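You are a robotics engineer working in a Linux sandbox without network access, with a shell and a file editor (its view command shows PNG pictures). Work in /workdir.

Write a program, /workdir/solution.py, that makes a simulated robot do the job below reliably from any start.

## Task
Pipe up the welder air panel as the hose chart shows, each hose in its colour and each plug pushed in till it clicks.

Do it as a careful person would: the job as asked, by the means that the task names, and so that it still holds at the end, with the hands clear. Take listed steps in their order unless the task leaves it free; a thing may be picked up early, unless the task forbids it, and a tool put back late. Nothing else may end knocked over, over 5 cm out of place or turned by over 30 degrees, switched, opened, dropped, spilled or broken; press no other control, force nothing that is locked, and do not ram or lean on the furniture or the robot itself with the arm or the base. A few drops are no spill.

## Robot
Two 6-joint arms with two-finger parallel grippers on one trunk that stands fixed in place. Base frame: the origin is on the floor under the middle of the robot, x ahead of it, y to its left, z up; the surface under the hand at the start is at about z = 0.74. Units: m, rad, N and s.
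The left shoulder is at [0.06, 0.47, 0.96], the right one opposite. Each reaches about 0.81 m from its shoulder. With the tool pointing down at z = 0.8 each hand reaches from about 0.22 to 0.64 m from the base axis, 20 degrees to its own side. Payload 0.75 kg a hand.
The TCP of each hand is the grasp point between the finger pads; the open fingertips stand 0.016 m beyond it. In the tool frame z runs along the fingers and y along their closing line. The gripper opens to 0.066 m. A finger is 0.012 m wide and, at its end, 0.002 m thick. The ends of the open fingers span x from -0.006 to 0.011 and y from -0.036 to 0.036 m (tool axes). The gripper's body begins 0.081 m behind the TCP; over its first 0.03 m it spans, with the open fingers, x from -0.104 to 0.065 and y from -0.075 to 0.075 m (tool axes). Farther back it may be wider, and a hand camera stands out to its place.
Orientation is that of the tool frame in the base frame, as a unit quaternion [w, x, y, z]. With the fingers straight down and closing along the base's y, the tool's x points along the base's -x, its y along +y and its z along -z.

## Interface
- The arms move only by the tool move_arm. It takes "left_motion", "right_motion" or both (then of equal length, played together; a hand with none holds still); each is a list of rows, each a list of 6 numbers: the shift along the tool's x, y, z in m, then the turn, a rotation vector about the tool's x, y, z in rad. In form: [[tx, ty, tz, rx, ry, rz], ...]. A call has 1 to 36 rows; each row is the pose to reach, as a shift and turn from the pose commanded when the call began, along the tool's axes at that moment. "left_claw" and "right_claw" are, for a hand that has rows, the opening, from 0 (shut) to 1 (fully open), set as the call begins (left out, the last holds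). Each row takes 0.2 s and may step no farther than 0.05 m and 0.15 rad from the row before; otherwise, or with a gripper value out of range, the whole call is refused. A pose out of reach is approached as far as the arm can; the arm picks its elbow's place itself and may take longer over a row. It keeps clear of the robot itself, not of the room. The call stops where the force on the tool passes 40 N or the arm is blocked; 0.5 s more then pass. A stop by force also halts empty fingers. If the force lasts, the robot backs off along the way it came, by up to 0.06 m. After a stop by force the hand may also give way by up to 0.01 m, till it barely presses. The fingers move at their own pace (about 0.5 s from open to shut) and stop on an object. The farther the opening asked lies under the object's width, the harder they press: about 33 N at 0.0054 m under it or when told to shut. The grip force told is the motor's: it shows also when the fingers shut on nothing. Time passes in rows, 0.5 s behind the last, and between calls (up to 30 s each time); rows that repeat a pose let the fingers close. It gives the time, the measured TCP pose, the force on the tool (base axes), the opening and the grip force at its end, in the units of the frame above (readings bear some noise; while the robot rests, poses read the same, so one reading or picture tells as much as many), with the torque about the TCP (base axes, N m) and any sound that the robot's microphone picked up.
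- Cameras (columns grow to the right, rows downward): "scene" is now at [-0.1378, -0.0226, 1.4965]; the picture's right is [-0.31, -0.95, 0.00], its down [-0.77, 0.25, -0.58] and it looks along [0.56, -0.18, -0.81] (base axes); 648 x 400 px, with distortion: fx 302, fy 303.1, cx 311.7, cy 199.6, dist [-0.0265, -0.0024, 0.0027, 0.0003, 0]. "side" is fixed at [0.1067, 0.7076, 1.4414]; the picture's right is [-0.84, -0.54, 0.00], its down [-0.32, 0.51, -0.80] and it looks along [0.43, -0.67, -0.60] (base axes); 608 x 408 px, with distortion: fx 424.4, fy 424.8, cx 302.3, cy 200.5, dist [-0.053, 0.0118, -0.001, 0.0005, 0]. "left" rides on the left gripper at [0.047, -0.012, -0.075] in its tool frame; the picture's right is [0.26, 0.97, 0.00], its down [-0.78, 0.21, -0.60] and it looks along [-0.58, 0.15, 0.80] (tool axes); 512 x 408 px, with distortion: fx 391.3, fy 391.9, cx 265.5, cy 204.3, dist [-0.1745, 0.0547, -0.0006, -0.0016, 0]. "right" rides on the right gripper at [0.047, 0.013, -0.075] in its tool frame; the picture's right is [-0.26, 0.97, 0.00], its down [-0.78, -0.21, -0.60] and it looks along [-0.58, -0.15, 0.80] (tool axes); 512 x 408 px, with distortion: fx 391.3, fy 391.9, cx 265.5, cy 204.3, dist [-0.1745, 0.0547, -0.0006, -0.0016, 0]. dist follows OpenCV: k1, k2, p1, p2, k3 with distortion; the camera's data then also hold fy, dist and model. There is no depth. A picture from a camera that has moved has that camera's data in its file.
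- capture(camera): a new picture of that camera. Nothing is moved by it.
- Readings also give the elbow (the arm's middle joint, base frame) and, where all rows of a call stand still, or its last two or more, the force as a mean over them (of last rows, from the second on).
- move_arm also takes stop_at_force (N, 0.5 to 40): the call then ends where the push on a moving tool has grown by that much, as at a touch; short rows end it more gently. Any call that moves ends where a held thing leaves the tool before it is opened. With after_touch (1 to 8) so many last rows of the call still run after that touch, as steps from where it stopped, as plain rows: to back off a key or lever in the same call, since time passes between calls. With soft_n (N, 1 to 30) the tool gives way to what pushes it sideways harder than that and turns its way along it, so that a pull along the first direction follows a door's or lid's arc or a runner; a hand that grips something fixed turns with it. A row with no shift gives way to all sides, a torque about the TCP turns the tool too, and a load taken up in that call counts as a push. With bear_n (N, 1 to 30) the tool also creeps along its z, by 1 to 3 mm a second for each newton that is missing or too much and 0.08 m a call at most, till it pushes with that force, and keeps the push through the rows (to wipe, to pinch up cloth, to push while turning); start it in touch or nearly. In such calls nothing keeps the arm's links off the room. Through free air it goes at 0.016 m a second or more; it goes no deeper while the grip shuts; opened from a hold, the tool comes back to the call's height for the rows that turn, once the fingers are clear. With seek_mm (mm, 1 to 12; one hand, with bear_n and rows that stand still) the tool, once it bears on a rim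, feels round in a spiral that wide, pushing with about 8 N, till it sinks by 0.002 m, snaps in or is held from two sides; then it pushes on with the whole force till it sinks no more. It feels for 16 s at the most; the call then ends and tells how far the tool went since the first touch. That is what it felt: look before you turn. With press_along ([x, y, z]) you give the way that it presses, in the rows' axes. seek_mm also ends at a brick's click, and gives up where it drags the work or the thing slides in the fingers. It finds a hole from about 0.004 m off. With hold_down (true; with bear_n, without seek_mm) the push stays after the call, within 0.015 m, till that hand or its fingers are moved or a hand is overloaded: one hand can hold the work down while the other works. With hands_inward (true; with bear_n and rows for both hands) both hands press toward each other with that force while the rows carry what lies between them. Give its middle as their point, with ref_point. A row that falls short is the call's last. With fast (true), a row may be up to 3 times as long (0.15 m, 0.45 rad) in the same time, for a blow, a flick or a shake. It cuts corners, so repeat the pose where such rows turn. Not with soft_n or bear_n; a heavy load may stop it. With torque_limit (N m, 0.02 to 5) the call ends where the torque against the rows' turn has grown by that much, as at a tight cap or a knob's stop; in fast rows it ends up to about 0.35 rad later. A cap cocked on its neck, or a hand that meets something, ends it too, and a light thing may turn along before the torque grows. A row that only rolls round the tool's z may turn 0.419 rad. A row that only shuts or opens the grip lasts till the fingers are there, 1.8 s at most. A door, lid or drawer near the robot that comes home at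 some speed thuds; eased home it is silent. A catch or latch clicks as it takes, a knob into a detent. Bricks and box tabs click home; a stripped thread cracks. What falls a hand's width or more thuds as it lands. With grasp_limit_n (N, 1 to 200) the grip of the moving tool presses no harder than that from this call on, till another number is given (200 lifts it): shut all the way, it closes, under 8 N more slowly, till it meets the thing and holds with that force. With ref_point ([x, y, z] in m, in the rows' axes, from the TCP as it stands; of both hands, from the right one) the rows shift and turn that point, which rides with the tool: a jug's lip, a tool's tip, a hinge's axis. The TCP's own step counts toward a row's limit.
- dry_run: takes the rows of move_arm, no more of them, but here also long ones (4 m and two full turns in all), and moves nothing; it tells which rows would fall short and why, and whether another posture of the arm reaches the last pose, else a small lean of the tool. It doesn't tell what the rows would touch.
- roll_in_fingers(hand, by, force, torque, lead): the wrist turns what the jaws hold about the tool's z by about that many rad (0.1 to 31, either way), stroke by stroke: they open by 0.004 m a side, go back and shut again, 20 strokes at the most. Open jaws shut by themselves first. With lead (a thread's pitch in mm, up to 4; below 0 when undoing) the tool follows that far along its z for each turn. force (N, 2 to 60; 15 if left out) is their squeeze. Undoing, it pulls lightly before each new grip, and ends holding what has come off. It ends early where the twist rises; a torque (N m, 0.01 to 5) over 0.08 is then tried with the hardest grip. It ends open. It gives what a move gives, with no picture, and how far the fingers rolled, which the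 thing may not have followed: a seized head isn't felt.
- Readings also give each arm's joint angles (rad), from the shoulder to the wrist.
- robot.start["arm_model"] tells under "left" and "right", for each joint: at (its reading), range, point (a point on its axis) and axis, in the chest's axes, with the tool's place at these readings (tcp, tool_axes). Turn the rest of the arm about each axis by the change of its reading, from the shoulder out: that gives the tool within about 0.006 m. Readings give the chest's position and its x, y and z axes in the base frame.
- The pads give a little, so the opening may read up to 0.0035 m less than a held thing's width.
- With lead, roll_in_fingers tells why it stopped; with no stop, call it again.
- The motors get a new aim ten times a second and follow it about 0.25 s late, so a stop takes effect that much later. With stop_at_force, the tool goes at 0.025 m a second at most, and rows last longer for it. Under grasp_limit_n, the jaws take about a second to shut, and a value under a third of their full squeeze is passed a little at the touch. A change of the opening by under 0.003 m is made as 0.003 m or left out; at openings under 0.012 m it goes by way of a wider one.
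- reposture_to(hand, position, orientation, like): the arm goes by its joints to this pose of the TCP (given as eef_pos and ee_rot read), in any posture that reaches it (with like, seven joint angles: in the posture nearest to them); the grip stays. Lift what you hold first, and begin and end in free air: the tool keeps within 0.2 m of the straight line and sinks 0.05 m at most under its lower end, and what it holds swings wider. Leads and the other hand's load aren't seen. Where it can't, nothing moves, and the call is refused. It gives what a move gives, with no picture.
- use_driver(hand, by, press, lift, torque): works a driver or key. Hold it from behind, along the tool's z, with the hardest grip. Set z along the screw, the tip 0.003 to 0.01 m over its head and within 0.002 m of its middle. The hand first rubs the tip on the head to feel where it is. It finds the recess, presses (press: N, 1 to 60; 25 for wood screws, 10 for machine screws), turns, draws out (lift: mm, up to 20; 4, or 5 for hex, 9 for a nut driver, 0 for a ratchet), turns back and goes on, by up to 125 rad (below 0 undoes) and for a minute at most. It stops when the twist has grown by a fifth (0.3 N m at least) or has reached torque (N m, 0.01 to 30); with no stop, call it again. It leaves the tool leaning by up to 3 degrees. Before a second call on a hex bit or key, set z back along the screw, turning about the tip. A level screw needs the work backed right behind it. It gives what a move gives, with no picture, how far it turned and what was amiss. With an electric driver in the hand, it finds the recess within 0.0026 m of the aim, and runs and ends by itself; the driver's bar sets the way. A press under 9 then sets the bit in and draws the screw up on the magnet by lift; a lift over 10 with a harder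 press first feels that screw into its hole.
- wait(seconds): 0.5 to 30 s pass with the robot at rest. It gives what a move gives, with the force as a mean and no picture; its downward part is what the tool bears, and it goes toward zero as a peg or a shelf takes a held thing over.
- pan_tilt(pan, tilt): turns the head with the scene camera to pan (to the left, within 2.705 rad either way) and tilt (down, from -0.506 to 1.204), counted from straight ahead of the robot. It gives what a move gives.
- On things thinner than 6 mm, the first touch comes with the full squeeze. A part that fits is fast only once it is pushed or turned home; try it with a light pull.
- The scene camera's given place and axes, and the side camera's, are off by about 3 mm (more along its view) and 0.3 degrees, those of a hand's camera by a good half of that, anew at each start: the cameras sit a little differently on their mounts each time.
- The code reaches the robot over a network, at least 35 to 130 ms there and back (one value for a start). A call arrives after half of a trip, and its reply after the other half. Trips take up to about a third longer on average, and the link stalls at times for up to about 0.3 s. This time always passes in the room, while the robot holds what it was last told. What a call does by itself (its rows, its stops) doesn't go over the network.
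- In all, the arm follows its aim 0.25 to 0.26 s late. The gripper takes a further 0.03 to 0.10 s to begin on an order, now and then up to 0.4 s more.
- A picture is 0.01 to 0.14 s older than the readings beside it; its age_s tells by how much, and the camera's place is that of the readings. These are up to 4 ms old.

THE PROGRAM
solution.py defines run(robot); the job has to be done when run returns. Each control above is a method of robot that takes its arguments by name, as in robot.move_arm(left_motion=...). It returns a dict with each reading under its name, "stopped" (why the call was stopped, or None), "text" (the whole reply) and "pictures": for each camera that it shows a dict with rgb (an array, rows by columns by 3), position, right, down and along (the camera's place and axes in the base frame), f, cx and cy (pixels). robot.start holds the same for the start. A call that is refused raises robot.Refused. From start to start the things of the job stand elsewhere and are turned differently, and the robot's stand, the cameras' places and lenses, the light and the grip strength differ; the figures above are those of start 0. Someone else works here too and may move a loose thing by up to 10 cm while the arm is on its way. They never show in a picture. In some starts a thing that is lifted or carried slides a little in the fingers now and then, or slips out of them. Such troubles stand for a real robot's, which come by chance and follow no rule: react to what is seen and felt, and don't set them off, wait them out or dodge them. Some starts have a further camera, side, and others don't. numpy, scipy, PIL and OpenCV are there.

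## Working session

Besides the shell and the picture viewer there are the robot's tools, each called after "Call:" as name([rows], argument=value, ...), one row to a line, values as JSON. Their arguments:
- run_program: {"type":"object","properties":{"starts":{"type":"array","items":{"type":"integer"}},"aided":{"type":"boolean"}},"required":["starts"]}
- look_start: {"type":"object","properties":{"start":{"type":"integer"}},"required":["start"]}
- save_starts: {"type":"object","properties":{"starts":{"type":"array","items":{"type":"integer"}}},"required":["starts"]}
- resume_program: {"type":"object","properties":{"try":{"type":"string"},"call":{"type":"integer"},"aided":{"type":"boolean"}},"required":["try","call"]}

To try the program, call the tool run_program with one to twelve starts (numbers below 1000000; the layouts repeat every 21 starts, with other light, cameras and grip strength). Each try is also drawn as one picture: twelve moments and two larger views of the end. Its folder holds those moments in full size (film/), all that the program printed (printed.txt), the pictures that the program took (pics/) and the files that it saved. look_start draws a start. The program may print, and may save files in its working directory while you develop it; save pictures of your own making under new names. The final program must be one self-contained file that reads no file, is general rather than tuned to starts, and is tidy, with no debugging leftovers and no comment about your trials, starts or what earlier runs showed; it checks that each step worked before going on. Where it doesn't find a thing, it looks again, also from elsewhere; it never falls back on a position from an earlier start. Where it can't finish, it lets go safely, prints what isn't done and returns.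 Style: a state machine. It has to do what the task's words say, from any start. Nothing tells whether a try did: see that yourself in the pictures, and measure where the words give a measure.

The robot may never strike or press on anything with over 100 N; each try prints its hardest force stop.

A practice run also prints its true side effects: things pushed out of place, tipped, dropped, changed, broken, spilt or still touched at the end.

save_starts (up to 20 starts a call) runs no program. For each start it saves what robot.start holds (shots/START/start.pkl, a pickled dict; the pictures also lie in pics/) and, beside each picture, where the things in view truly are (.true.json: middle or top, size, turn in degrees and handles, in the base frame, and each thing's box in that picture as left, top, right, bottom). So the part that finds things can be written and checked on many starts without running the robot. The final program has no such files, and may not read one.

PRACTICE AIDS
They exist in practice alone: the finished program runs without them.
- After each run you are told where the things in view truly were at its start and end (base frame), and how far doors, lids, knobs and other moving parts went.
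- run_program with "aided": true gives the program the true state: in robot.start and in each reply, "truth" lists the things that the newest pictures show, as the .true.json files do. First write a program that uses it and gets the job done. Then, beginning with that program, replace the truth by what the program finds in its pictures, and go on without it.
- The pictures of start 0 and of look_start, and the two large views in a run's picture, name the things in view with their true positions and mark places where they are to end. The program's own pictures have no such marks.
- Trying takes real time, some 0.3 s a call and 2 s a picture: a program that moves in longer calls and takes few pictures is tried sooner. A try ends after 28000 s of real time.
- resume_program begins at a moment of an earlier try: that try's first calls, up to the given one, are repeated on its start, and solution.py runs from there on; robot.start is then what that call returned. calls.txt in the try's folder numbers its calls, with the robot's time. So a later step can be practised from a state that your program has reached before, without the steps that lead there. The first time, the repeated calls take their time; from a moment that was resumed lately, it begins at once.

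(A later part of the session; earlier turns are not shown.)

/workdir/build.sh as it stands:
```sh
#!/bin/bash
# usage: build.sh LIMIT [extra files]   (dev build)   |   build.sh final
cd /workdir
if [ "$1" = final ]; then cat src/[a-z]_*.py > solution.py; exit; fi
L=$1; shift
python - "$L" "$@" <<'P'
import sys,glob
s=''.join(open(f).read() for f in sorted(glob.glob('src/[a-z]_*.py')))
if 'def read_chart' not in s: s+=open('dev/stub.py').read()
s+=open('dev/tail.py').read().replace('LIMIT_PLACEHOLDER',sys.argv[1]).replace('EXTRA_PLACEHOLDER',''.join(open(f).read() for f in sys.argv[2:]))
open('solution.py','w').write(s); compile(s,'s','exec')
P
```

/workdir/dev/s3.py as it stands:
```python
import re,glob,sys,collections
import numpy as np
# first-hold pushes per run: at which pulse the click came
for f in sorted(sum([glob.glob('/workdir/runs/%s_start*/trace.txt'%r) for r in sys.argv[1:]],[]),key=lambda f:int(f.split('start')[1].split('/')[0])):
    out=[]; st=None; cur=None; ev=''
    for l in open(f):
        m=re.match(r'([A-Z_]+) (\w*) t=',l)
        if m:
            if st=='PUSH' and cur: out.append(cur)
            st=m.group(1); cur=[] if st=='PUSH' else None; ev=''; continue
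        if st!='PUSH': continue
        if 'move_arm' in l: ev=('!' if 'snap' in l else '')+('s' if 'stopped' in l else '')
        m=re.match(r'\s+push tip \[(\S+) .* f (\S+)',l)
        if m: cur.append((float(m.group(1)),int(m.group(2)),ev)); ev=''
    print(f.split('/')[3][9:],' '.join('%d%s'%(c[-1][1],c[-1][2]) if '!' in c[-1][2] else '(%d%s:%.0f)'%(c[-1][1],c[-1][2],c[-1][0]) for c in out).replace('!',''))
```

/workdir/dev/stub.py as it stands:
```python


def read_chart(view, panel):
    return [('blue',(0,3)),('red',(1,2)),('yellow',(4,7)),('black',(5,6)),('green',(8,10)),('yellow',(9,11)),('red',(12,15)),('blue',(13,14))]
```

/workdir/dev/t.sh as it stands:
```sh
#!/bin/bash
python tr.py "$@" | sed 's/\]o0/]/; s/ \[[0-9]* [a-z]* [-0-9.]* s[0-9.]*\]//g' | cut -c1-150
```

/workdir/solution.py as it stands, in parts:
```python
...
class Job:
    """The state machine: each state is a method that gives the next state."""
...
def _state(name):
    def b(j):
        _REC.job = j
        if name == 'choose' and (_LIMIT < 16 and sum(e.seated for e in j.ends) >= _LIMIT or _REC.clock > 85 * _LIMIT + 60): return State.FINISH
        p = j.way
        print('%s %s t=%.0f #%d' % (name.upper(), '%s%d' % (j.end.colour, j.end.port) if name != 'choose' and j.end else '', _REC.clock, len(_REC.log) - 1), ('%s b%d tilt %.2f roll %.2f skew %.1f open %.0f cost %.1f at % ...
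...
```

Call:
run_program(starts=[108,110,111,113,114,115,116,117,118,119,120,121])

```text
start 108: the program ran to its end; ended at 1236 s after 885 calls; force stops 5, the hardest at 40 N; side effects: none; picture: runs/026_start108/film.png
truly, at the start (base frame, m): blue air hose middle [0.35, 0.272, 0.744]; blue hose plug middle [0.462, 0.258, 0.748], turned -109.0 degrees; blue hose plug middle [0.447, 0.213, 0.748], turned -109.0 degrees; red air hose middle [0.386, 0.437, 0.744]; red hose plug middle [0.496, 0.411, 0.748], turned -116.0 degrees; red hose plug middle [0.476, 0.368, 0.748], turned -116.0 degrees; yellow air hose middle [0.304, 0.116, 0.744]; yellow hose plug middle [0.41, 0.156, 0.748], turned -82.0 degrees; yellow hose plug middle [0.416, 0.109, 0.748], turned -82.0 degrees; black air hose middle [0.361, -0.022, 0.747]; black hose plug middle [0.473, -0.021, 0.748], turned -104.0 degrees; black hose plug middle [0.461, -0.068, 0.748], turned -104.0 degrees; green air hose middle [0.38, 0.101, 0.747]; green hose plug middle [0.49, 0.11, 0.748], turned -95.0 degrees; green hose plug middle [0.486, 0.062, 0.748], turned -95.0 degrees; yellow air hose middle [0.3, -0.203, 0.744]
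truly, at the end (base frame, m): blue air hose middle [0.442, 0.283, 0.777]; blue hose plug middle [0.539, 0.213, 0.79], turned -91.0 degrees; blue hose plug middle [0.538, 0.35, 0.79], turned -89.0 degrees; red air hose middle [0.429, 0.273, 0.777]; red hose plug middle [0.539, 0.309, 0.79], turned -90.0 degrees; red hose plug middle [0.539, 0.255, 0.79], turned -90.0 degrees; yellow air hose middle [0.446, 0.095, 0.779]; yellow hose plug middle [0.538, 0.021, 0.79], turned -91.0 degrees; yellow hose plug middle [0.538, 0.17, 0.79], turned -89.0 degrees; black air hose middle [0.432, 0.074, 0.778]; black hose plug middle [0.538, 0.117, 0.79], turned -89.0 degrees; black hose plug middle [0.538, 0.063, 0.79], turned -90.0 degrees; green air hose middle [0.43, -0.068, 0.78]; green hose plug middle [0.539, -0.021, 0.79], turned -89.0 degrees; green hose plug middle [0.538, -0.117, 0.79], turned -90.0 degrees; yellow air hose middle [0.431, -0.117, 0.774]
ALL seated 16 setbacks 9 clock 1236 real 1830

start 110: the program ran to its end; ended at 992 s after 720 calls; force stops 1, the hardest at 40 N; side effects: none; picture: runs/026_start110/film.png
truly, at the start (base frame, m): blue air hose middle [0.304, 0.158, 0.744]; blue hose plug middle [0.415, 0.183, 0.748], turned -90.0 degrees; blue hose plug middle [0.415, 0.135, 0.748], turned -90.0 degrees; red air hose middle [0.314, 0.238, 0.744]; red hose plug middle [0.422, 0.275, 0.748], turned -84.0 degrees; red hose plug middle [0.427, 0.227, 0.748], turned -84.0 degrees; yellow air hose middle [0.287, 0.011, 0.744]; yellow hose plug middle [0.388, 0.061, 0.748], turned -76.0 degrees; yellow hose plug middle [0.399, 0.014, 0.748], turned -76.0 degrees; black air hose middle [0.318, -0.149, 0.744]; black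 hose plug middle [0.43, -0.134, 0.748], turned -95.0 degrees; black hose plug middle [0.426, -0.181, 0.748], turned -95.0 degrees; green air hose middle [0.398, -0.092, 0.744]; green hose plug middle [0.509, -0.067, 0.748], turned -89.0 degrees; green hose plug middle [0.509, -0.115, 0.748], turned -89.0 degrees; yellow air hose middle [0.381, -0.385, 0.748]
truly, at the end (base frame, m): blue air hose middle [0.443, 0.18, 0.783]; blue hose plug middle [0.538, 0.25, 0.79], turned 91.0 degrees; blue hose plug middle [0.539, 0.113, 0.79], turned 89.0 degrees; red air hose middle [0.43, 0.182, 0.774]; red hose plug middle [0.539, 0.209, 0.79], turned -90.0 degrees; red hose plug middle [0.539, 0.155, 0.79], turned -90.0 degrees; yellow air hose middle [0.446, -0.003, 0.782]; yellow hose plug middle [0.539, -0.078, 0.79], turned -92.0 degrees; yellow hose plug middle [0.539, 0.07, 0.79], turned -89.0 degrees; black air hose middle [0.429, -0.019, 0.779]; black hose plug middle [0.539, -0.037, 0.789], turned 90.0 degrees; black hose plug middle [0.538, 0.017, 0.79], turned 90.0 degrees; green air hose middle [0.43, -0.169, 0.771]; green hose plug middle [0.538, -0.121, 0.79], turned -90.0 degrees; green hose plug middle [0.538, -0.217, 0.79], turned -90.0 degrees; yellow air hose middle [0.453, -0.191, 0.778]
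ALL seated 16 setbacks 4 clock 992 real 1430

start 111: the program ran to its end; ended at 1096 s after 826 calls; force stops 8, the hardest at 40 N; side effects: none; picture: runs/026_start111/film.png
truly, at the start (base frame, m): blue air hose middle [0.324, 0.179, 0.744]; blue hose plug middle [0.435, 0.201, 0.748], turned -91.0 degrees; blue hose plug middle [0.435, 0.153, 0.748], turned -91.0 degrees; red air hose middle [0.283, 0.332, 0.744]; red hose plug middle [0.396, 0.32, 0.748], turned -108.0 degrees; red hose plug middle [0.381, 0.275, 0.748], turned -108.0 degrees; yellow air hose middle [0.397, 0.081, 0.744]; yellow hose plug middle [0.508, 0.104, 0.748], turned -91.0 degrees; yellow hose plug middle [0.507, 0.056, 0.748], turned -91.0 degrees; black air hose middle [0.388, -0.097, 0.744]; black hose plug middle [0.501, -0.082, 0.748], turned -95.0 degrees; black hose plug middle [0.497, -0.13, 0.748], turned -95.0 degrees; green air hose middle [0.302, 0.002, 0.744]; green hose plug middle [0.415, 0.002, 0.748], turned -102.0 degrees; green hose plug middle [0.405, -0.045, 0.748], turned -102.0 degrees; yellow air hose middle [0.307, -0.292, 0.747]
truly, at the end (base frame, m): blue air hose middle [0.442, 0.231, 0.781]; blue hose plug middle [0.538, 0.163, 0.79], turned -91.0 degrees; blue hose plug middle [0.538, 0.301, 0.79], turned -89.0 degrees; red air hose middle [0.43, 0.23, 0.77]; red hose plug middle [0.539, 0.259, 0.79], turned -90.0 degrees; red hose plug middle [0.538, 0.205, 0.79], turned -90.0 degrees; yellow air hose middle [0.435, 0.045, 0.772]; yellow hose plug middle [0.539, 0.121, 0.79], turned -89.0 degrees; yellow hose plug middle [0.539, -0.029, 0.79], turned -91.0 degrees; black air hose middle [0.433, 0.045, 0.775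]; black hose plug middle [0.538, 0.013, 0.79], turned -90.0 degrees; black hose plug middle [0.538, 0.067, 0.79], turned -88.0 degrees; green air hose middle [0.431, -0.118, 0.77]; green hose plug middle [0.538, -0.071, 0.79], turned -90.0 degrees; green hose plug middle [0.539, -0.167, 0.79], turned -90.0 degrees; yellow air hose middle [0.44, -0.162, 0.778]
ALL seated 16 setbacks 7 clock 1096 real 1578

start 113: the program ran to its end; ended at 1527 s after 1054 calls; force stops 4, the hardest at 40 N; side effects: none; picture: runs/026_start113/film.png
truly, at the start (base frame, m): blue air hose middle [0.382, 0.161, 0.744]; blue hose plug middle [0.496, 0.162, 0.748], turned -102.0 degrees; blue hose plug middle [0.486, 0.115, 0.748], turned -102.0 degrees; red air hose middle [0.363, 0.281, 0.744]; red hose plug middle [0.467, 0.327, 0.748], turned -78.0 degrees; red hose plug middle [0.477, 0.28, 0.748], turned -78.0 degrees; yellow air hose middle [0.278, 0.004, 0.747]; yellow hose plug middle [0.382, 0.051, 0.749], turned -77.0 degrees; yellow hose plug middle [0.39, 0.004, 0.748], turned -79.0 degrees; black air hose middle [0.383, -0.116, 0.744]; black hose plug middle [0.496, -0.127, 0.748], turned -108.0 degrees; black hose plug middle [0.481, -0.172, 0.748], turned -108.0 degrees; green air hose middle [0.383, 0.006, 0.744]; green hose plug middle [0.497, 0.007, 0.748], turned -103.0 degrees; green hose plug middle [0.487, -0.04, 0.748], turned -102.0 degrees; yellow air hose middle [0.272, -0.395, 0.744]
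truly, at the end (base frame, m): blue air hose middle [0.443, 0.183, 0.781]; blue hose plug middle [0.538, 0.113, 0.79], turned -91.0 degrees; blue hose plug middle [0.539, 0.25, 0.79], turned -89.0 degrees; red air hose middle [0.431, 0.183, 0.769]; red hose plug middle [0.539, 0.209, 0.79], turned -90.0 degrees; red hose plug middle [0.539, 0.155, 0.79], turned -90.0 degrees; yellow air hose middle [0.44, -0.217, 0.79]; yellow hose plug middle [0.539, -0.163, 0.79], turned 91.0 degrees; yellow hose plug middle [0.538, -0.271, 0.79], turned 89.0 degrees; black air hose middle [0.429, -0.011, 0.774]; black hose plug middle [0.538, 0.017, 0.79], turned -90.0 degrees; black hose plug middle [0.538, -0.037, 0.79], turned -89.0 degrees; green air hose middle [0.438, -0.171, 0.776]; green hose plug middle [0.539, -0.122, 0.79], turned 91.0 degrees; green hose plug middle [0.539, -0.217, 0.79], turned 90.0 degrees; yellow air hose middle [0.446, -0.005, 0.787]
ALL seated 16 setbacks 25 clock 1527 real 2146

start 114: the program ran to its end; ended at 1381 s after 993 calls; force stops 1, the hardest at 40 N; side effects: none; picture: runs/026_start114/film.png
truly, at the start (base frame, m): blue air hose middle [0.311, 0.125, 0.744]; blue hose plug middle [0.422, 0.153, 0.748], turned -88.0 degrees; blue hose plug middle [0.423, 0.105, 0.748], turned -88.0 degrees; red air hose middle [0.274, 0.29, 0.744]; red hose plug middle [0.387, 0.278, 0.748], turned -108.0 degrees; red hose plug middle [0.372, 0.233, 0.748], turned -108.0 degrees; yellow air hose middle [0.365, 0.009, 0.748]; yellow hose plug middle [0.461, 0.061, 0.748], turned -71.0 degrees; yellow hose plug middle [0.471, 0.043, 0.748], turned -66.0 degrees; black air hose middle [0.329, -0.082, 0.744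]; black hose plug middle [0.436, -0.128, 0.748], turned -125.0 degrees; black hose plug middle [0.398, -0.169, 0.748], turned -127.0 degrees; green air hose middle [0.338, 0.021, 0.753]; green hose plug middle [0.437, -0.02, 0.75], turned 77.0 degrees; green hose plug middle [0.426, -0.043, 0.749], turned 46.0 degrees; yellow air hose middle [0.38, -0.383, 0.744]
truly, at the end (base frame, m): blue air hose middle [0.442, 0.182, 0.78]; blue hose plug middle [0.538, 0.113, 0.79], turned -92.0 degrees; blue hose plug middle [0.539, 0.251, 0.79], turned -89.0 degrees; red air hose middle [0.431, 0.18, 0.769]; red hose plug middle [0.539, 0.209, 0.79], turned -90.0 degrees; red hose plug middle [0.539, 0.155, 0.79], turned -90.0 degrees; yellow air hose middle [0.446, -0.005, 0.787]; yellow hose plug middle [0.538, -0.078, 0.79], turned -92.0 degrees; yellow hose plug middle [0.539, 0.07, 0.79], turned -89.0 degrees; black air hose middle [0.434, -0.013, 0.773]; black hose plug middle [0.538, 0.017, 0.79], turned 91.0 degrees; black hose plug middle [0.539, -0.037, 0.79], turned 89.0 degrees; green air hose middle [0.438, -0.169, 0.773]; green hose plug middle [0.538, -0.121, 0.79], turned 91.0 degrees; green hose plug middle [0.538, -0.217, 0.79], turned 89.0 degrees; yellow air hose middle [0.439, -0.214, 0.786]
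ALL seated 16 setbacks 10 clock 1381 real 1862

start 115: the program ran to its end; ended at 1196 s after 836 calls; force stops 4, the hardest at 40 N; side effects: none; picture: runs/026_start115/film.png
truly, at the start (base frame, m): blue air hose middle [0.312, 0.276, 0.749]; blue hose plug middle [0.419, 0.293, 0.749], turned 106.0 degrees; blue hose plug middle [0.414, 0.238, 0.748], turned 64.0 degrees; red air hose middle [0.268, 0.319, 0.744]; red hose plug middle [0.369, 0.367, 0.748], turned -77.0 degrees; red hose plug middle [0.382, 0.321, 0.748], turned -77.0 degrees; yellow air hose middle [0.34, 0.202, 0.744]; yellow hose plug middle [0.448, 0.169, 0.748], turned -120.0 degrees; yellow hose plug middle [0.424, 0.127, 0.748], turned -118.0 degrees; black air hose middle [0.392, -0.045, 0.744]; black hose plug middle [0.503, -0.025, 0.748], turned -92.0 degrees; black hose plug middle [0.501, -0.073, 0.748], turned -92.0 degrees; green air hose middle [0.349, 0.031, 0.744]; green hose plug middle [0.453, 0.077, 0.748], turned -78.0 degrees; green hose plug middle [0.463, 0.03, 0.748], turned -78.0 degrees; yellow air hose middle [0.319, -0.185, 0.752]
truly, at the end (base frame, m): blue air hose middle [0.443, 0.281, 0.783]; blue hose plug middle [0.538, 0.351, 0.79], turned 91.0 degrees; blue hose plug middle [0.539, 0.213, 0.79], turned 90.0 degrees; red air hose middle [0.43, 0.282, 0.774]; red hose plug middle [0.539, 0.309, 0.79], turned -90.0 degrees; red hose plug middle [0.539, 0.255, 0.79], turned -90.0 degrees; yellow air hose middle [0.447, 0.095, 0.782]; yellow hose plug middle [0.539, 0.021, 0.79], turned -91.0 degrees; yellow hose plug middle [0.539, 0.171, 0.79], turned -89.0 degrees; black air hose middle [0.431, 0.089, 0.769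]; black hose plug middle [0.539, 0.117, 0.79], turned -90.0 degrees; black hose plug middle [0.539, 0.063, 0.79], turned -90.0 degrees; green air hose middle [0.43, -0.07, 0.774]; green hose plug middle [0.538, -0.021, 0.79], turned -89.0 degrees; green hose plug middle [0.538, -0.117, 0.79], turned -90.0 degrees; yellow air hose middle [0.439, -0.116, 0.783]
ALL seated 16 setbacks 11 clock 1196 real 1812

start 116: the program ran to its end; ended at 938 s after 704 calls; force stops 2, the hardest at 40 N; side effects: none; picture: runs/026_start116/film.png
truly, at the start (base frame, m): blue air hose middle [0.286, 0.197, 0.744]; blue hose plug middle [0.378, 0.264, 0.748], turned -66.0 degrees; blue hose plug middle [0.397, 0.22, 0.748], turned -66.0 degrees; red air hose middle [0.299, 0.345, 0.744]; red hose plug middle [0.41, 0.367, 0.748], turned -91.0 degrees; red hose plug middle [0.409, 0.319, 0.748], turned -91.0 degrees; yellow air hose middle [0.398, 0.202, 0.752]; yellow hose plug middle [0.503, 0.162, 0.748], turned -123.0 degrees; yellow hose plug middle [0.476, 0.122, 0.748], turned -123.0 degrees; black air hose middle [0.316, -0.028, 0.744]; black hose plug middle [0.431, -0.021, 0.748], turned -98.0 degrees; black hose plug middle [0.421, -0.068, 0.748], turned -98.0 degrees; green air hose middle [0.285, 0.049, 0.744]; green hose plug middle [0.394, 0.078, 0.748], turned -87.0 degrees; green hose plug middle [0.398, 0.03, 0.748], turned -89.0 degrees; yellow air hose middle [0.359, -0.28, 0.744]
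truly, at the end (base frame, m): blue air hose middle [0.443, 0.283, 0.777]; blue hose plug middle [0.539, 0.213, 0.79], turned -91.0 degrees; blue hose plug middle [0.539, 0.351, 0.79], turned -89.0 degrees; red air hose middle [0.429, 0.272, 0.776]; red hose plug middle [0.538, 0.309, 0.79], turned -90.0 degrees; red hose plug middle [0.539, 0.255, 0.79], turned -90.0 degrees; yellow air hose middle [0.45, 0.096, 0.789]; yellow hose plug middle [0.539, 0.021, 0.79], turned -90.0 degrees; yellow hose plug middle [0.539, 0.17, 0.79], turned -89.0 degrees; black air hose middle [0.446, 0.049, 0.772]; black hose plug middle [0.539, 0.117, 0.79], turned -89.0 degrees; black hose plug middle [0.539, 0.063, 0.79], turned -89.0 degrees; green air hose middle [0.432, -0.055, 0.772]; green hose plug middle [0.538, -0.021, 0.79], turned -92.0 degrees; green hose plug middle [0.538, -0.117, 0.79], turned -91.0 degrees; yellow air hose middle [0.44, -0.115, 0.779]
ALL seated 16 setbacks 4 clock 938 real 1413

start 117: the program ran to its end; ended at 1642 s after 1180 calls; force stops 2, the hardest at 40 N; side effects: none; picture: runs/026_start117/film.png
truly, at the start (base frame, m): blue air hose middle [0.259, 0.105, 0.745]; blue hose plug middle [0.359, 0.162, 0.748], turned -74.0 degrees; blue hose plug middle [0.374, 0.099, 0.748], turned -81.0 degrees; red air hose middle [0.359, 0.263, 0.744]; red hose plug middle [0.47, 0.288, 0.748], turned -89.0 degrees; red hose plug middle [0.471, 0.24, 0.748], turned -89.0 degrees; yellow air hose middle [0.386, 0.097, 0.744]; yellow hose plug middle [0.498, 0.081, 0.748], turned -111.0 degrees; yellow hose plug middle [0.481, 0.036, 0.748], turned -111.0 degrees; black air hose middle [0.296, -0.185, 0.744];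 black hose plug middle [0.39, -0.122, 0.748], turned -68.0 degrees; black hose plug middle [0.408, -0.166, 0.748], turned -68.0 degrees; green air hose middle [0.374, -0.085, 0.744]; green hose plug middle [0.481, -0.078, 0.748], turned -88.0 degrees; green hose plug middle [0.483, -0.126, 0.748], turned -89.0 degrees; yellow air hose middle [0.293, -0.345, 0.744]
truly, at the end (base frame, m): blue air hose middle [0.442, 0.182, 0.781]; blue hose plug middle [0.538, 0.113, 0.79], turned -92.0 degrees; blue hose plug middle [0.539, 0.25, 0.79], turned -89.0 degrees; red air hose middle [0.43, 0.18, 0.769]; red hose plug middle [0.539, 0.209, 0.79], turned -90.0 degrees; red hose plug middle [0.538, 0.155, 0.79], turned -90.0 degrees; yellow air hose middle [0.447, -0.005, 0.783]; yellow hose plug middle [0.539, -0.079, 0.79], turned -92.0 degrees; yellow hose plug middle [0.539, 0.07, 0.79], turned -89.0 degrees; black air hose middle [0.431, -0.01, 0.769]; black hose plug middle [0.539, 0.017, 0.79], turned -90.0 degrees; black hose plug middle [0.539, -0.037, 0.79], turned -90.0 degrees; green air hose middle [0.433, -0.154, 0.771]; green hose plug middle [0.539, -0.121, 0.79], turned -90.0 degrees; green hose plug middle [0.538, -0.217, 0.79], turned -90.0 degrees; yellow air hose middle [0.441, -0.214, 0.778]
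ALL seated 16 setbacks 19 clock 1642 real 2218

start 118: the program ran to its end; ended at 1212 s after 891 calls; force stops 7, the hardest at 40 N; side effects: none; picture: runs/026_start118/film.png
truly, at the start (base frame, m): blue air hose middle [0.374, 0.169, 0.744]; blue hose plug middle [0.487, 0.175, 0.748], turned -99.0 degrees; blue hose plug middle [0.48, 0.128, 0.748], turned -99.0 degrees; red air hose middle [0.344, 0.274, 0.744]; red hose plug middle [0.452, 0.309, 0.748], turned -85.0 degrees; red hose plug middle [0.457, 0.261, 0.748], turned -85.0 degrees; yellow air hose middle [0.348, 0.043, 0.744]; yellow hose plug middle [0.457, 0.072, 0.748], turned -87.0 degrees; yellow hose plug middle [0.46, 0.025, 0.748], turned -87.0 degrees; black air hose middle [0.394, -0.144, 0.744]; black hose plug middle [0.507, -0.129, 0.748], turned -95.0 degrees; black hose plug middle [0.503, -0.177, 0.748], turned -95.0 degrees; green air hose middle [0.288, -0.055, 0.744]; green hose plug middle [0.394, -0.015, 0.748], turned -82.0 degrees; green hose plug middle [0.401, -0.063, 0.748], turned -82.0 degrees; yellow air hose middle [0.328, -0.372, 0.744]
truly, at the end (base frame, m): blue air hose middle [0.443, 0.181, 0.777]; blue hose plug middle [0.538, 0.113, 0.79], turned -90.0 degrees; blue hose plug middle [0.539, 0.251, 0.79], turned -89.0 degrees; red air hose middle [0.464, 0.132, 0.805]; red hose plug middle [0.538, 0.208, 0.79], turned -88.0 degrees; red hose plug middle [0.538, 0.155, 0.79], turned -89.0 degrees; yellow air hose middle [0.446, -0.004, 0.782]; yellow hose plug middle [0.539, -0.078, 0.79], turned -92.0 degrees; yellow hose plug middle [0.539, 0.07, 0.79], turned -89.0 degrees; black air hose middle [0.429, -0.021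, 0.778]; black hose plug middle [0.538, -0.037, 0.789], turned 90.0 degrees; black hose plug middle [0.538, 0.017, 0.79], turned 90.0 degrees; green air hose middle [0.436, -0.17, 0.784]; green hose plug middle [0.538, -0.217, 0.79], turned -90.0 degrees; green hose plug middle [0.538, -0.122, 0.79], turned -89.0 degrees; yellow air hose middle [0.43, -0.217, 0.774]
ALL seated 16 setbacks 9 clock 1212 real 1705

start 119: the program ran to its end; ended at 929 s after 671 calls; force stops 3, the hardest at 40 N; side effects: none; picture: runs/026_start119/film.png
truly, at the start (base frame, m): blue air hose middle [0.335, 0.166, 0.744]; blue hose plug middle [0.449, 0.18, 0.748], turned -94.0 degrees; blue hose plug middle [0.443, 0.133, 0.748], turned -95.0 degrees; red air hose middle [0.365, 0.256, 0.744]; red hose plug middle [0.456, 0.322, 0.748], turned -67.0 degrees; red hose plug middle [0.477, 0.278, 0.748], turned -66.0 degrees; yellow air hose middle [0.3, 0.079, 0.747]; yellow hose plug middle [0.415, 0.061, 0.748], turned -110.0 degrees; yellow hose plug middle [0.389, 0.012, 0.748], turned -114.0 degrees; black air hose middle [0.288, -0.146, 0.747]; black hose plug middle [0.399, -0.126, 0.748], turned -92.0 degrees; black hose plug middle [0.398, -0.174, 0.748], turned -94.0 degrees; green air hose middle [0.382, 0.024, 0.744]; green hose plug middle [0.494, 0.042, 0.748], turned -94.0 degrees; green hose plug middle [0.492, -0.006, 0.748], turned -93.0 degrees; yellow air hose middle [0.386, -0.382, 0.744]
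truly, at the end (base frame, m): blue air hose middle [0.443, 0.181, 0.781]; blue hose plug middle [0.539, 0.113, 0.79], turned -91.0 degrees; blue hose plug middle [0.538, 0.251, 0.79], turned -89.0 degrees; red air hose middle [0.43, 0.18, 0.77]; red hose plug middle [0.537, 0.209, 0.79], turned -90.0 degrees; red hose plug middle [0.538, 0.155, 0.79], turned -90.0 degrees; yellow air hose middle [0.435, -0.004, 0.772]; yellow hose plug middle [0.538, 0.071, 0.79], turned -89.0 degrees; yellow hose plug middle [0.539, -0.079, 0.79], turned -91.0 degrees; black air hose middle [0.434, -0.004, 0.774]; black hose plug middle [0.539, -0.037, 0.79], turned -90.0 degrees; black hose plug middle [0.538, 0.017, 0.79], turned -90.0 degrees; green air hose middle [0.43, -0.169, 0.773]; green hose plug middle [0.538, -0.121, 0.79], turned -89.0 degrees; green hose plug middle [0.538, -0.217, 0.79], turned -90.0 degrees; yellow air hose middle [0.44, -0.216, 0.781]
ALL seated 16 setbacks 3 clock 929 real 1303

start 120: the program ran to its end; ended at 966 s after 709 calls; force stops 1, the hardest at 40 N; side effects: none; picture: runs/026_start120/film.png
truly, at the start (base frame, m): blue air hose middle [0.34, 0.217, 0.744]; blue hose plug middle [0.441, 0.267, 0.748], turned -77.0 degrees; blue hose plug middle [0.455, 0.222, 0.748], turned -76.0 degrees; red air hose middle [0.387, 0.337, 0.744]; red hose plug middle [0.481, 0.4, 0.748], turned -68.0 degrees; red hose plug middle [0.499, 0.356, 0.748], turned -68.0 degrees; yellow air hose middle [0.332, 0.132, 0.744]; yellow hose plug middle [0.44, 0.173, 0.748], turned -81.0 degrees; yellow hose plug middle [0.443, 0.125, 0.748], turned -81.0 degrees; black air hose middle [0.341, -0.083, 0.747]; black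 hose plug middle [0.449, -0.055, 0.748], turned 111.0 degrees; black hose plug middle [0.446, -0.093, 0.75], turned 74.0 degrees; green air hose middle [0.356, -0.003, 0.744]; green hose plug middle [0.449, 0.057, 0.748], turned -72.0 degrees; green hose plug middle [0.471, 0.013, 0.748], turned -70.0 degrees; yellow air hose middle [0.379, -0.296, 0.744]
truly, at the end (base frame, m): blue air hose middle [0.443, 0.284, 0.78]; blue hose plug middle [0.538, 0.213, 0.79], turned -91.0 degrees; blue hose plug middle [0.538, 0.351, 0.79], turned -90.0 degrees; red air hose middle [0.43, 0.283, 0.769]; red hose plug middle [0.538, 0.309, 0.79], turned -90.0 degrees; red hose plug middle [0.538, 0.255, 0.79], turned -90.0 degrees; yellow air hose middle [0.434, 0.095, 0.774]; yellow hose plug middle [0.538, 0.171, 0.79], turned -89.0 degrees; yellow hose plug middle [0.539, 0.021, 0.79], turned -91.0 degrees; black air hose middle [0.433, 0.094, 0.782]; black hose plug middle [0.539, 0.117, 0.79], turned 90.0 degrees; black hose plug middle [0.539, 0.063, 0.79], turned 89.0 degrees; green air hose middle [0.438, -0.07, 0.774]; green hose plug middle [0.539, -0.022, 0.79], turned 92.0 degrees; green hose plug middle [0.539, -0.117, 0.79], turned 90.0 degrees; yellow air hose middle [0.439, -0.115, 0.787]
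ALL seated 16 setbacks 3 clock 966 real 1396

start 121: the program ran to its end; ended at 961 s after 706 calls; force stops 1, the hardest at 40 N; side effects: none; picture: runs/026_start121/film.png
truly, at the start (base frame, m): blue air hose middle [0.322, 0.262, 0.744]; blue hose plug middle [0.421, 0.314, 0.748], turned -71.0 degrees; blue hose plug middle [0.437, 0.269, 0.748], turned -71.0 degrees; red air hose middle [0.335, 0.497, 0.744]; red hose plug middle [0.445, 0.469, 0.748], turned -117.0 degrees; red hose plug middle [0.423, 0.426, 0.748], turned -117.0 degrees; yellow air hose middle [0.256, 0.207, 0.747]; yellow hose plug middle [0.36, 0.239, 0.75], turned 113.0 degrees; yellow hose plug middle [0.362, 0.214, 0.748], turned 88.0 degrees; black air hose middle [0.289, 0.01, 0.744]; black hose plug middle [0.402, 0.021, 0.748], turned -97.0 degrees; black hose plug middle [0.397, -0.027, 0.748], turned -97.0 degrees; green air hose middle [0.324, 0.095, 0.744]; green hose plug middle [0.431, 0.132, 0.748], turned -82.0 degrees; green hose plug middle [0.437, 0.085, 0.748], turned -84.0 degrees; yellow air hose middle [0.26, -0.209, 0.744]
truly, at the end (base frame, m): blue air hose middle [0.407, 0.35, 0.778]; blue hose plug middle [0.489, 0.4, 0.79], turned -89.0 degrees; blue hose plug middle [0.488, 0.263, 0.79], turned -91.0 degrees; red air hose middle [0.379, 0.337, 0.776]; red hose plug middle [0.489, 0.359, 0.79], turned -90.0 degrees; red hose plug middle [0.489, 0.305, 0.79], turned -90.0 degrees; yellow air hose middle [0.397, 0.146, 0.787]; yellow hose plug middle [0.488, 0.221, 0.791], turned 90.0 degrees; yellow hose plug middle [0.489, 0.071, 0.79], turned 89.0 degrees; black air hose middle [0.379, 0.141, 0.775]; black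 hose plug middle [0.489, 0.167, 0.79], turned -90.0 degrees; black hose plug middle [0.489, 0.113, 0.79], turned -91.0 degrees; green air hose middle [0.381, -0.018, 0.774]; green hose plug middle [0.489, 0.029, 0.79], turned -89.0 degrees; green hose plug middle [0.489, -0.067, 0.79], turned -89.0 degrees; yellow air hose middle [0.391, -0.065, 0.778]
ALL seated 16 setbacks 2 clock 961 real 1391
```

```bash
cd /workdir; rm -rf src_026; cp -r src src_026; cd dev; python s2.py 026; python s3.py 026; for d in ../runs/026_*; do echo $d snaps $(grep -c 'heard: snap' $d/trace.txt) pops $(grep -c 'heard: pop' $d/trace.txt) thuds $(grep -c 'thud' $d/trace.txt); done
```

```text
026_start108 green8 P ! -0.6 -0.5 U pop n n n P ! -1.3 -0.3 U pop n n n n P !
026_start110 blue0 P ! 0.8 1.3 U pop n n n n P !
026_start111 yellow11 P ! 0.7 0.6 U pop n n P ! -0.7 -0.2 U pop n n P !
026_start113 green8 P ! 0.1 -0.9 U pop n n n P !
026_start113 green10 P n n n n n P !
026_start113 blue13 P ! 0.7 0.8 U pop n n n n n n n n n n P !
026_start114 black5 P ! 0.2 0.6 U pop n n n n n P ! 0.3 1.0 U pop n n P !
026_start114 yellow4 P ! -1.6 -0.3 U pop n n n n n n P !
026_start114 red15 P ! 0.9 1.2 U pop n n n n P !
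026_start115 black6 P ! -0.2 -0.8 U pop n n n n P !
026_start115 yellow11 P ! -0.2 0.5 U pop n n n n P !
026_start116 yellow4 P ! 0.5 1.3 U pop n n n n P !
026_start117 green8 P ! 1.0 S 1.7 S
026_start117 blue13 P ! 0.1 0.4 U pop n n P ! 0.4 1.6 U pop n n n n n n n n n n n n n n P ! 0.2 1.1 U pop n n n n n n n n n n n n n n n n n n n n n n n P ! 0.7 1.4 U pop 
026_start118 black6 P ! -0.7 -2.0 U pop n P ! 0.4 0.9 U pop n n n n n n n n n n n P -0.7 -1.1 -0.6 -1.4 P !
026_start119 green8 P ! n -1.2 S -1.3 S
026_start119 red12 P ! 0.9 S
026_start120 black6 P -1.9 -2.2 -2.3 P ! -0.2 -0.3 -0.7 U pop n n n P !
026_start121 green8 P ! -0.6 -1.3 U pop n n P !
[('P!', 168), ('P!UP!', 9), ('PP!', 6), ('P!UP!UP!', 3), ('P!SS', 2), ('P!UP!UP!UP!UP!', 1), ('P!UP!UPP!', 1), ('P!S', 1), ('PP!UP!', 1)]
108 41s 32 24 24 41 41 32 50 58 24 50s 32 24 32 41 32 24 32
110 32 41 41 41 32 24 41 32 50 32 41 32 32 32 41 41 32
111 41 41 (58s:16) 32 41s 32 41 24 32 32 41 41 24 24 32 24 58s 32 41
113 41 41 32 (58s:20) 32 24 50 32 58s 32 (58s:27) 41 50 41 24 32 41 32 50 58s
114 32 41 24 24 24 32 24 24 24 32 24 32 32 24 32 32 32 32 24 41
115 24 58 41 50 (58s:22) 32 32 24 32 32 32 24 32 24 32 32 32 24 32
116 32 41 50 32 32 24 24 41 50s 32 41 32 32 24 32 24 41
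117 32 24 24 41s 32 50s 24 32 41 32 32 32 32 41 32 24 32 32 41 32
118 24 24 24 41 50 24s 24 32 32 24 32 (58s:20) 32 41 (58s:12) 32s (58s:16) 45 32 32 32
119 32 50s 32 50 24 41s 32 32 41 41 32 32 32 32 32 32
120 24 32 32 32 32 24 (58s:18) 32s 41 41 41 32 32 50 32 32 24 41
121 32 41 50 41 41 58s 32 50 24 32 24 32 24 32 32 24 32
../runs/026_start108 snaps 18 pops 2 thuds 0
../runs/026_start110 snaps 17 pops 1 thuds 0
../runs/026_start111 snaps 18 pops 2 thuds 0
../runs/026_start113 snaps 18 pops 2 thuds 0
../runs/026_start114 snaps 20 pops 4 thuds 0
../runs/026_start115 snaps 18 pops 2 thuds 0
../runs/026_start116 snaps 17 pops 1 thuds 0
../runs/026_start117 snaps 20 pops 4 thuds 0
../runs/026_start118 snaps 18 pops 2 thuds 0
../runs/026_start119 snaps 16 pops 0 thuds 0
../runs/026_start120 snaps 17 pops 1 thuds 0
../runs/026_start121 snaps 17 pops 1 thuds 0
```

```bash
cd /workdir/dev; ./t.sh 026_start113; ./t.sh 026_start117
```

```text
red15 t=50 #22 r 0.00 c0.3 at [-93 -211 7]/-8/1 s0.90 leash 121 >[-140 -488 8] g4.8
blue13 t=83 #40 r 0.00 c1.2 at [-92 -295 8]/-15/0 s0.84 leash 55 >[-140 -432 8] g4.3
green10 t=121 #59 r 0.00 c0.3 at [-63 59 7]/-11/0 s0.94 leash 109 >[-140 -128 8] g4.6
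blue3 t=159 #78 l 0.00 c0.0 at [-62 216 6]/-11/-0 s0.98 leash 97 >[-140 112 8] g4.6
red2 t=194 #97 l 0.55 c0.2 at [-67 383 7]/12/2 s0.98 >[-63 375 8] g14.4 {-0.3,0.2>17.7 f41/12!}
red1 t=230 #126 l 0.65 r-0.06 c0.5 at [-33 347 6]/23/2 s0.98 g14.9 {-0.3,-0.3>18.6 f41/11!}
blue3 t=269 #156 l 0.55 r-0.06 c0.5 at [-138 166 6]/10/2 s0.96 >[-40 123 8]o1 g21.8
 !t=269 #156 grasp: the fingers closed to 21.8 mm g26.2
blue3 t=294 #171 l 0.55 r-0.06 c0.3 at [-136 171 6]/9/2 s0.93 >[-40 123 8]o1 g21.6
 !t=294 #171 grasp: the fingers closed to 21.6 mm g25.9
blue0 t=337 #194 l 0.00 c0.2 at [-122 56 7]/-23/1 s0.99 leash 115 >[-140 112 8] g4.8
blue3 t=368 #211 l 0.55 c0.0 at [-140 153 6]/6/-0 s0.94 >[-32 133 8]o1
 !t=368 #211 grasp: the fingers were held up
blue3 t=384 #220 l 0.55 c0.0 at [-140 153 6]/5/1 s0.98 >[-32 133 8]o1
 !t=384 #220 grasp: the fingers were held up
blue3 t=399 #229 l 0.65 r0.06 c0.4 at [-140 154 7]/4/1 s0.98 >[-40 123 8]o1 g14.4 {-1.1,-0.3>16.7 f32/13!}
blue0 t=434 #259 l 0.55 c0.3 at [-115 70 8]/-56/-12 s0.95 g14.9 {-1.1,0.0>19.7 f58/13 STOP}
blue0 t=474 #293 l 0.65 r0.24 c0.6 at [-14 351 50]/1/-1 s0.85 g14.4 <#301   heard:!> {?,?>17.9 f32/3}
black5 t=498 #309 r 0.65 c1.9 at [-53 -27 7]/-17/1 s0.71 >[-62 -2 8] g14.6 {-0.2,0.3>16.1 f24/14!}
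black6 t=533 #340 r 0.65 r0.06 c0.6 at [-52 -21 7]/-36/0 s0.73 g14.9 {0.1,-0.6>17.4 f50/15!}
 !t=581 #376 plan: there is no room for the fingers x5
yellow4 t=639 #402 r 0.00 c2.1 at [-195 -222 8]/28/3 s0.98 leash 91 >[-140 -8 8] g4.6
yellow7 t=670 #420 r 0.55 o21 c1.9 at [-134 -11 8]/-13/-0 s0.97 >[-28 -39 8]o1 g14.9 {0.6,0.4>16.5 f32/15!}
yellow4 t=705 #450 r 0.75 k0.2 o32 c7.6 at [-39 -94 8]/-30/1 s0.93 g14.9 {0.5,0.4>15.9 f58/14! STOP}
green8 t=755 #489 r b-1 0.75 c3.1 at [-164 -77 8]/45/5 s0.92 >[-40 -111 8] g14.9 {-0.4,0.4>14.9 f32/13!}
green10 t=794 #519 r 0.85 r0.12 c4.1 at [-56 -101 9]/-54/-16 s0.87 g14.9 {0.7,-0.2>26.6 f58/22 STOP}
 !t=818 #534 push: the plug gives way in the fingers [none]
 RECALL green10 t=836 #554
green8 t=847 #558 r 0.55 c0.0 at [-13 -21 50]/0/-0 s0.86 RECALLED g14.4 {?,?>-19.2 f30/-2 pop}
 SET_DOWN green8 t=858 #569 [none]
green8 t=871 #576 r 0.00 c0.0 at [-126 -33 8]/3/7 s0.98 leash 97 >[-140 -152 8] g4.8 [none]
green8 t=903 #595 r 0.55 o21 c11.9 at [-141 -135 8]/-7/4 s0.88 >[-48 -121 8] g4.3
 !t=903 #595 grasp: the fingers closed to 4.3 mm [none]
green8 t=922 #606 r 0.55 r-0.12 c1.4 at [-120 -137 8]/-4/6 s0.97 >[-55 -131 8] g14.9 {1.6,0.3>17.4 f41/16!} [none]
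green10 t=961 #638 r 0.55 c0.3 at [-90 -118 9]/-75/-17 s0.96 g14.4 {0.3,-0.3>19.8 f50/11!}
 !t=1027 #694 seek: the plug was not found
yellow11 t=1078 #715 r 0.00 c0.2 at [-162 62 6]/-19/2 s0.68 leash 115 >[-140 -352 8] g4.6
yellow11 t=1109 #733 r b-1 0.75 c3.4 at [-134 -325 8]/-1/1 s0.91 >[-63 -291 8]o1 g14.9 {0.5,-0.6>15.4 f41/13!}
yellow9 t=1150 #766 r 0.55 c0.0 at [-111 -325 7]/-62/-0 s0.97 g14.4 {0.1,-0.2>15.8 f24/15!}
blue13 t=1190 #798 r b-1 0.75 r0.06 c3.9 at [-139 -439 8]/3/-4 s0.90 >[-71 -385 8] g14.9 {0.5,-0.7>16.0 f32/13!}
 RECALL blue14 t=1228 #829
blue13 t=1236 #833 r 0.55 r-0.24 c1.7 at [-11 -256 50]/0/-1 s0.86 RECALLED g14.4 {?,?>7.5 f22/-12 pop}
 SET_DOWN blue13 t=1246 #843 [none]
blue13 t=1275 #859 r 0.00 c0.3 at [-120 -221 21]/1/3 s0.87 leash 109 >[-140 -432 8] g4.3 [none]
blue13 t=1340 #896 r b-1 0.85 r0.06 c3.9 at [-20 -378 8]/-29/2 s0.88 >[-63 -375 8] g14.4 {0.6,0.3>15.7 f41/13!}
blue14 t=1381 #931 r b-1 0.85 r-0.06 k0.2 o32 c5.4 at [-21 -389 8]/-32/0 s0.90 g14.9 {0.4,-0.5>15.8 f32/13!}
red15 t=1423 #966 r b-1 0.75 o21 c9.3 at [-129 -515 7]/-16/0 s0.87 >[-63 -471 8]o1 g14.6 {0.6,0.2>14.7 f50/15!}
red12 t=1466 #999 r 0.65 c1.3 at [-105 -496 7]/-55/-1 s0.96 g14.4 {0.4,0.0>18.1 f58/14 STOP! STOP}
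 INSPECT  t=1499 #1029 [

red12 t=55 #22 r 0.00 c0.0 at [-79 -123 8]/-26/1 s1.02 leash 97 >[-140 -488 8] g4.8
blue0 t=102 #42 l 0.00 c0.0 at [-191 261 6]/17/1 s0.98 leash 97 >[-140 488 8] g4.8
yellow4 t=136 #61 l 0.00 c0.0 at [-52 181 7]/-20/-1 s0.95 leash 97 >[-141 248 8] g4.8
black5 t=177 #81 r 0.00 c0.0 at [-158 -23 6]/22/1 s0.80 leash 97 >[-140 88 8] g4.4
yellow4 t=214 #100 l 0.00 c0.0 at [-121 271 7]/9/1 s1.00 leash 97 >[-140 248 8] g4.8
blue13 t=248 #120 r 0.00 c0.0 at [-52 -281 6]/3/0 s0.91 leash 97 >[-140 -328 8] g4.8
green10 t=280 #138 r 0.55 c0.3 at [-63 -27 6]/2/2 s0.96 >[-48 -17 8] g14.6 {-0.1,0.0>15.9 f32/15!}
green8 t=311 #168 r 0.55 r-0.12 k-0.2 o32 c3.7 at [-63 20 7]/48/1 s1.01 g14.6 {-1.2,0.0>16.2 f24/14!}
black6 t=344 #197 r 0.55 r0.06 o21 c6.4 at [-149 105 7]/-21/1 s0.61 >[-28 133 8] g14.6 {0.3,0.5>16.7 f24/16!}
black5 t=383 #228 l 0.65 r-0.12 c2.4 at [-32 144 7]/20/1 s0.78 g15.0 {0.7,-0.3>18.8 f41/15! STOP}
yellow4 t=421 #260 l 0.55 r0.06 o21 c5.7 at [-135 258 8]/13/1 s0.99 >[-40 261 8]o1 g14.6 {-0.6,-0.4>15.8 f32/16!}
yellow7 t=459 #293 l 0.75 k-0.2 o32 c9.8 at [-92 294 8]/51/1 s0.95 g15.0 {-0.1,-0.8>15.7 f50/15 STOP! STOP}
red2 t=502 #328 l 0.65 r0.06 c0.6 at [-77 341 7]/-1/2 s0.98 >[-48 355 8] g15.0 {0.0,-0.6>1.2 f6/15} {-1.0,0.1>15.8 f24/13!}
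red1 t=542 #369 l 0.65 r-0.06 c0.8 at [-37 342 7]/24/1 s0.96 g15.0 {0.6,0.2>16.9 f32/12!}
blue0 t=577 #400 l 0.55 r0.12 o21 c8.3 at [-136 498 8]/13/1 s0.94 >[-55 461 8]o1 g14.6 {-0.6,-0.4>16.0 f41/15!}
blue3 t=612 #431 l 0.55 c0.2 at [-78 478 7]/46/1 s0.99 g14.6 {-0.9,0.3>16.4 f32/14!}
yellow11 t=652 #462 r 0.55 r-0.06 o21 c3.5 at [-141 -220 8]/-2/0 s0.96 >[-28 -241 8]o1 g14.6 {1.0,0.8>15.9 f32/16!}
yellow9 t=686 #492 r 0.55 r0.06 c0.5 at [-59 -272 8]/-33/-1 s0.96 g15.0 {-0.7,-0.3>15.6 f32/17!}
blue13 t=722 #523 r 0.55 r-0.06 c2.1 at [-146 -276 6]/76/2 s0.95 >[-28 -325 8] g15.0 {-0.2,-0.3>16.0 f32/16!}
 RECALL blue14 t=759 #553
blue13 t=768 #557 r 0.65 r-0.24 c1.7 at [-12 -254 50]/-1/-0 s0.83 RECALLED g14.6 {?,?>-0.9 f30/-2 pop}
 SET_DOWN blue13 t=777 #568 [none]
blue13 t=791 #575 r 0.00 c0.1 at [-178 -239 8]/-37/2 s0.75 leash 109 >[-140 -328 8] g4.8 [none]
blue13 t=821 #592 r 0.55 r-0.06 c1.8 at [-142 -295 7]/68/2 s0.93 >[-32 -335 8] g15.0 {-0.2,-0.0>16.8 f41/14!}
 RECALL blue14 t=858 #623
blue13 t=867 #627 r 0.65 r-0.24 c1.8 at [-10 -255 49]/-0/-1 s0.85 RECALLED g15.0 {?,?>7.6 f30/-16 pop}
 SET_DOWN blue13 t=877 #638 [none]
blue13 t=891 #645 r 0.00 c0.0 at [-174 -230 8]/-34/1 s1.00 leash 91 >[-140 -328 8] g5.1 [none]
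blue14 t=990 #706 r 0.00 c0.9 at [-348 -108 9]/130/2 s1.00 leash 109 >[-140 -352 8] g4.4
blue13 t=1020 #723 r 0.55 r0.06 c1.6 at [-117 -350 7]/30/1 s0.92 >[-48 -355 8] g14.6 {0.4,0.1>15.8 f32/13!}
 RECALL blue14 t=1054 #753
blue13 t=1063 #757 r 0.55 r-0.24 c1.7 at [-11 -256 49]/-0/-0 s0.89 RECALLED g14.6 {?,?>7.2 f30/-15 pop}
 SET_DOWN blue13 t=1073 #768 [none]
blue13 t=1087 #775 r 0.00 c0.4 at [-88 -228 8]/-6/1 s0.96 leash 73 >[-140 -352 8] g0.0
 !t=1087 #775 grasp: the fingers closed to 0.0 mm [none]
 !t=1137 #825 seek: the plug was not found [none]
 !t=1171 #836 plan: there is no room for the fingers [none]
blue13 t=1201 #848 r 0.75 r-0.12 k-0.2 o32 c9.3 at [-231 239 8]/137/2 s0.91 >[-28 -295 8] g15.0 {-0.5,1.0>15.4 f24/15!}
 RECALL blue14 t=1236 #878
blue13 t=1244 #882 r 0.55 r-0.24 c1.4 at [-11 -255 50]/0/-1 s0.86 RECALLED g14.6 {?,?>-2.0 f30/-3 pop}
 SET_DOWN blue13 t=1254 #893 [none]
blue13 t=1267 #900 r 0.00 c0.3 at [-123 -208 9]/2/-5 s0.90 leash 79 >[-140 -328 8] g5.1 [none]
blue14 t=1337 #944 r 0.00 c0.0 at [-208 -94 8]/100/0 s0.94 leash 97 >[-140 -328 8] g4.4 [none]
blue14 t=1383 #971 r 0.00 c3.0 at [-172 -152 7]/79/2 s1.00 leash 121 >[-140 -328 8] g4.8 [none]
blue13 t=1415 #991 r 0.55 r0.06 c2.0 at [-191 -261 6]/53/2 s0.98 >[-28 -325 8] g15.0 {0.5,-0.1>15.9 f32/12!}
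blue14 t=1451 #1020 r 0.55 r-0.06 c2.4 at [-77 -352 6]/-32/1 s0.92 g15.0 {0.0,-0.0>16.0 f32/15!}
red15 t=1489 #1052 r 0.55 r-0.06 o21 c13.6 at [-143 -575 7]/-77/-0 s0.90 >[-71 -481 8]o1 g14.6 {-0.3,-0.7>16.4 f41/14!}
red12 t=1526 #1081 r 0.55 c0.9 at [-141 -551 7]/-109/0 s0.99 g14.6 {-0.3,0.1>17.0 f32/12!}
 INSPECT  t=1553 #1107 [ x3
```

View /workdir/runs/026_start118/film.png

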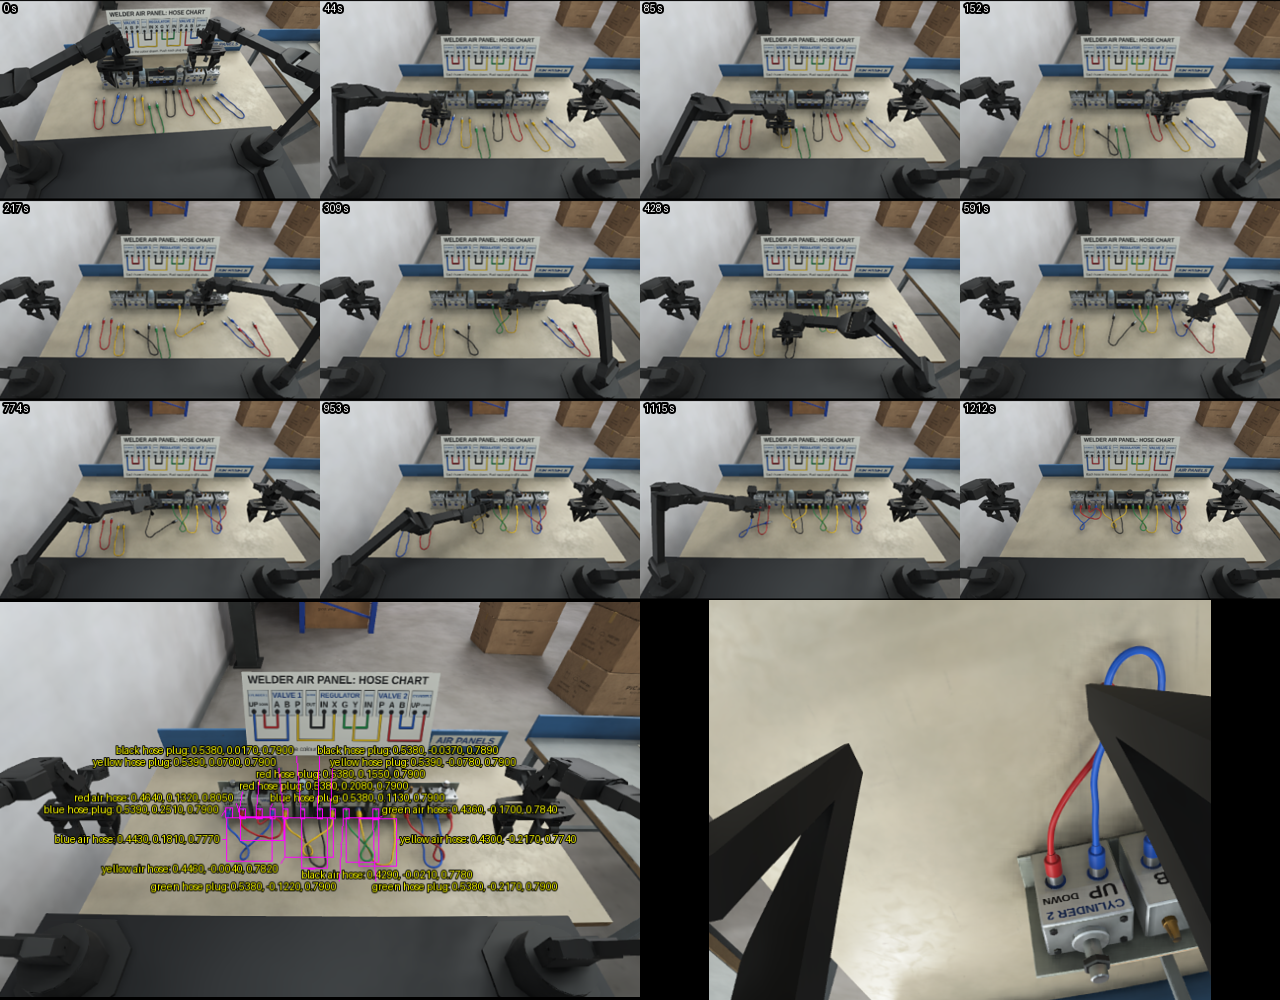

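```bash
cd /workdir; cat > dev/x41.py <<'E'
_push0 = Job.push
_order = []
def _push(j):
    e = j.end
    if e not in _order: _order.append(e)
    k = _order.index(e)
    if e.pushes < 3 and k == 0:
        j.PUSHES = ((8,), (8,))
    elif e.pushes < 3 and k == 1:
        j.PUSHES = ((24, 41, 58), (24,))
        listen = j.arm.listen
        j.arm.listen = lambda reply: None
        try: return _push0(j)
        finally: del j.arm.listen
    else:
        j.PUSHES = Job.PUSHES
    return _push0(j)
Job.push = _push
E
./build.sh 6 dev/x41.py; sed -i 's/_LIMIT < 16 and sum(e.seated for e in j.ends) >= _LIMIT or _REC.clock > 85 \* _LIMIT + 60/sum(e.seated for e in j.ends) >= 2 or _REC.clock > 800/' solution.py; grep -n 'clock > 800' solution.py | cut -c1-120
```

```text
2203:        if name == 'choose' and (sum(e.seated for e in j.ends) >= 2 or _REC.clock > 800): return State.FINISH
```

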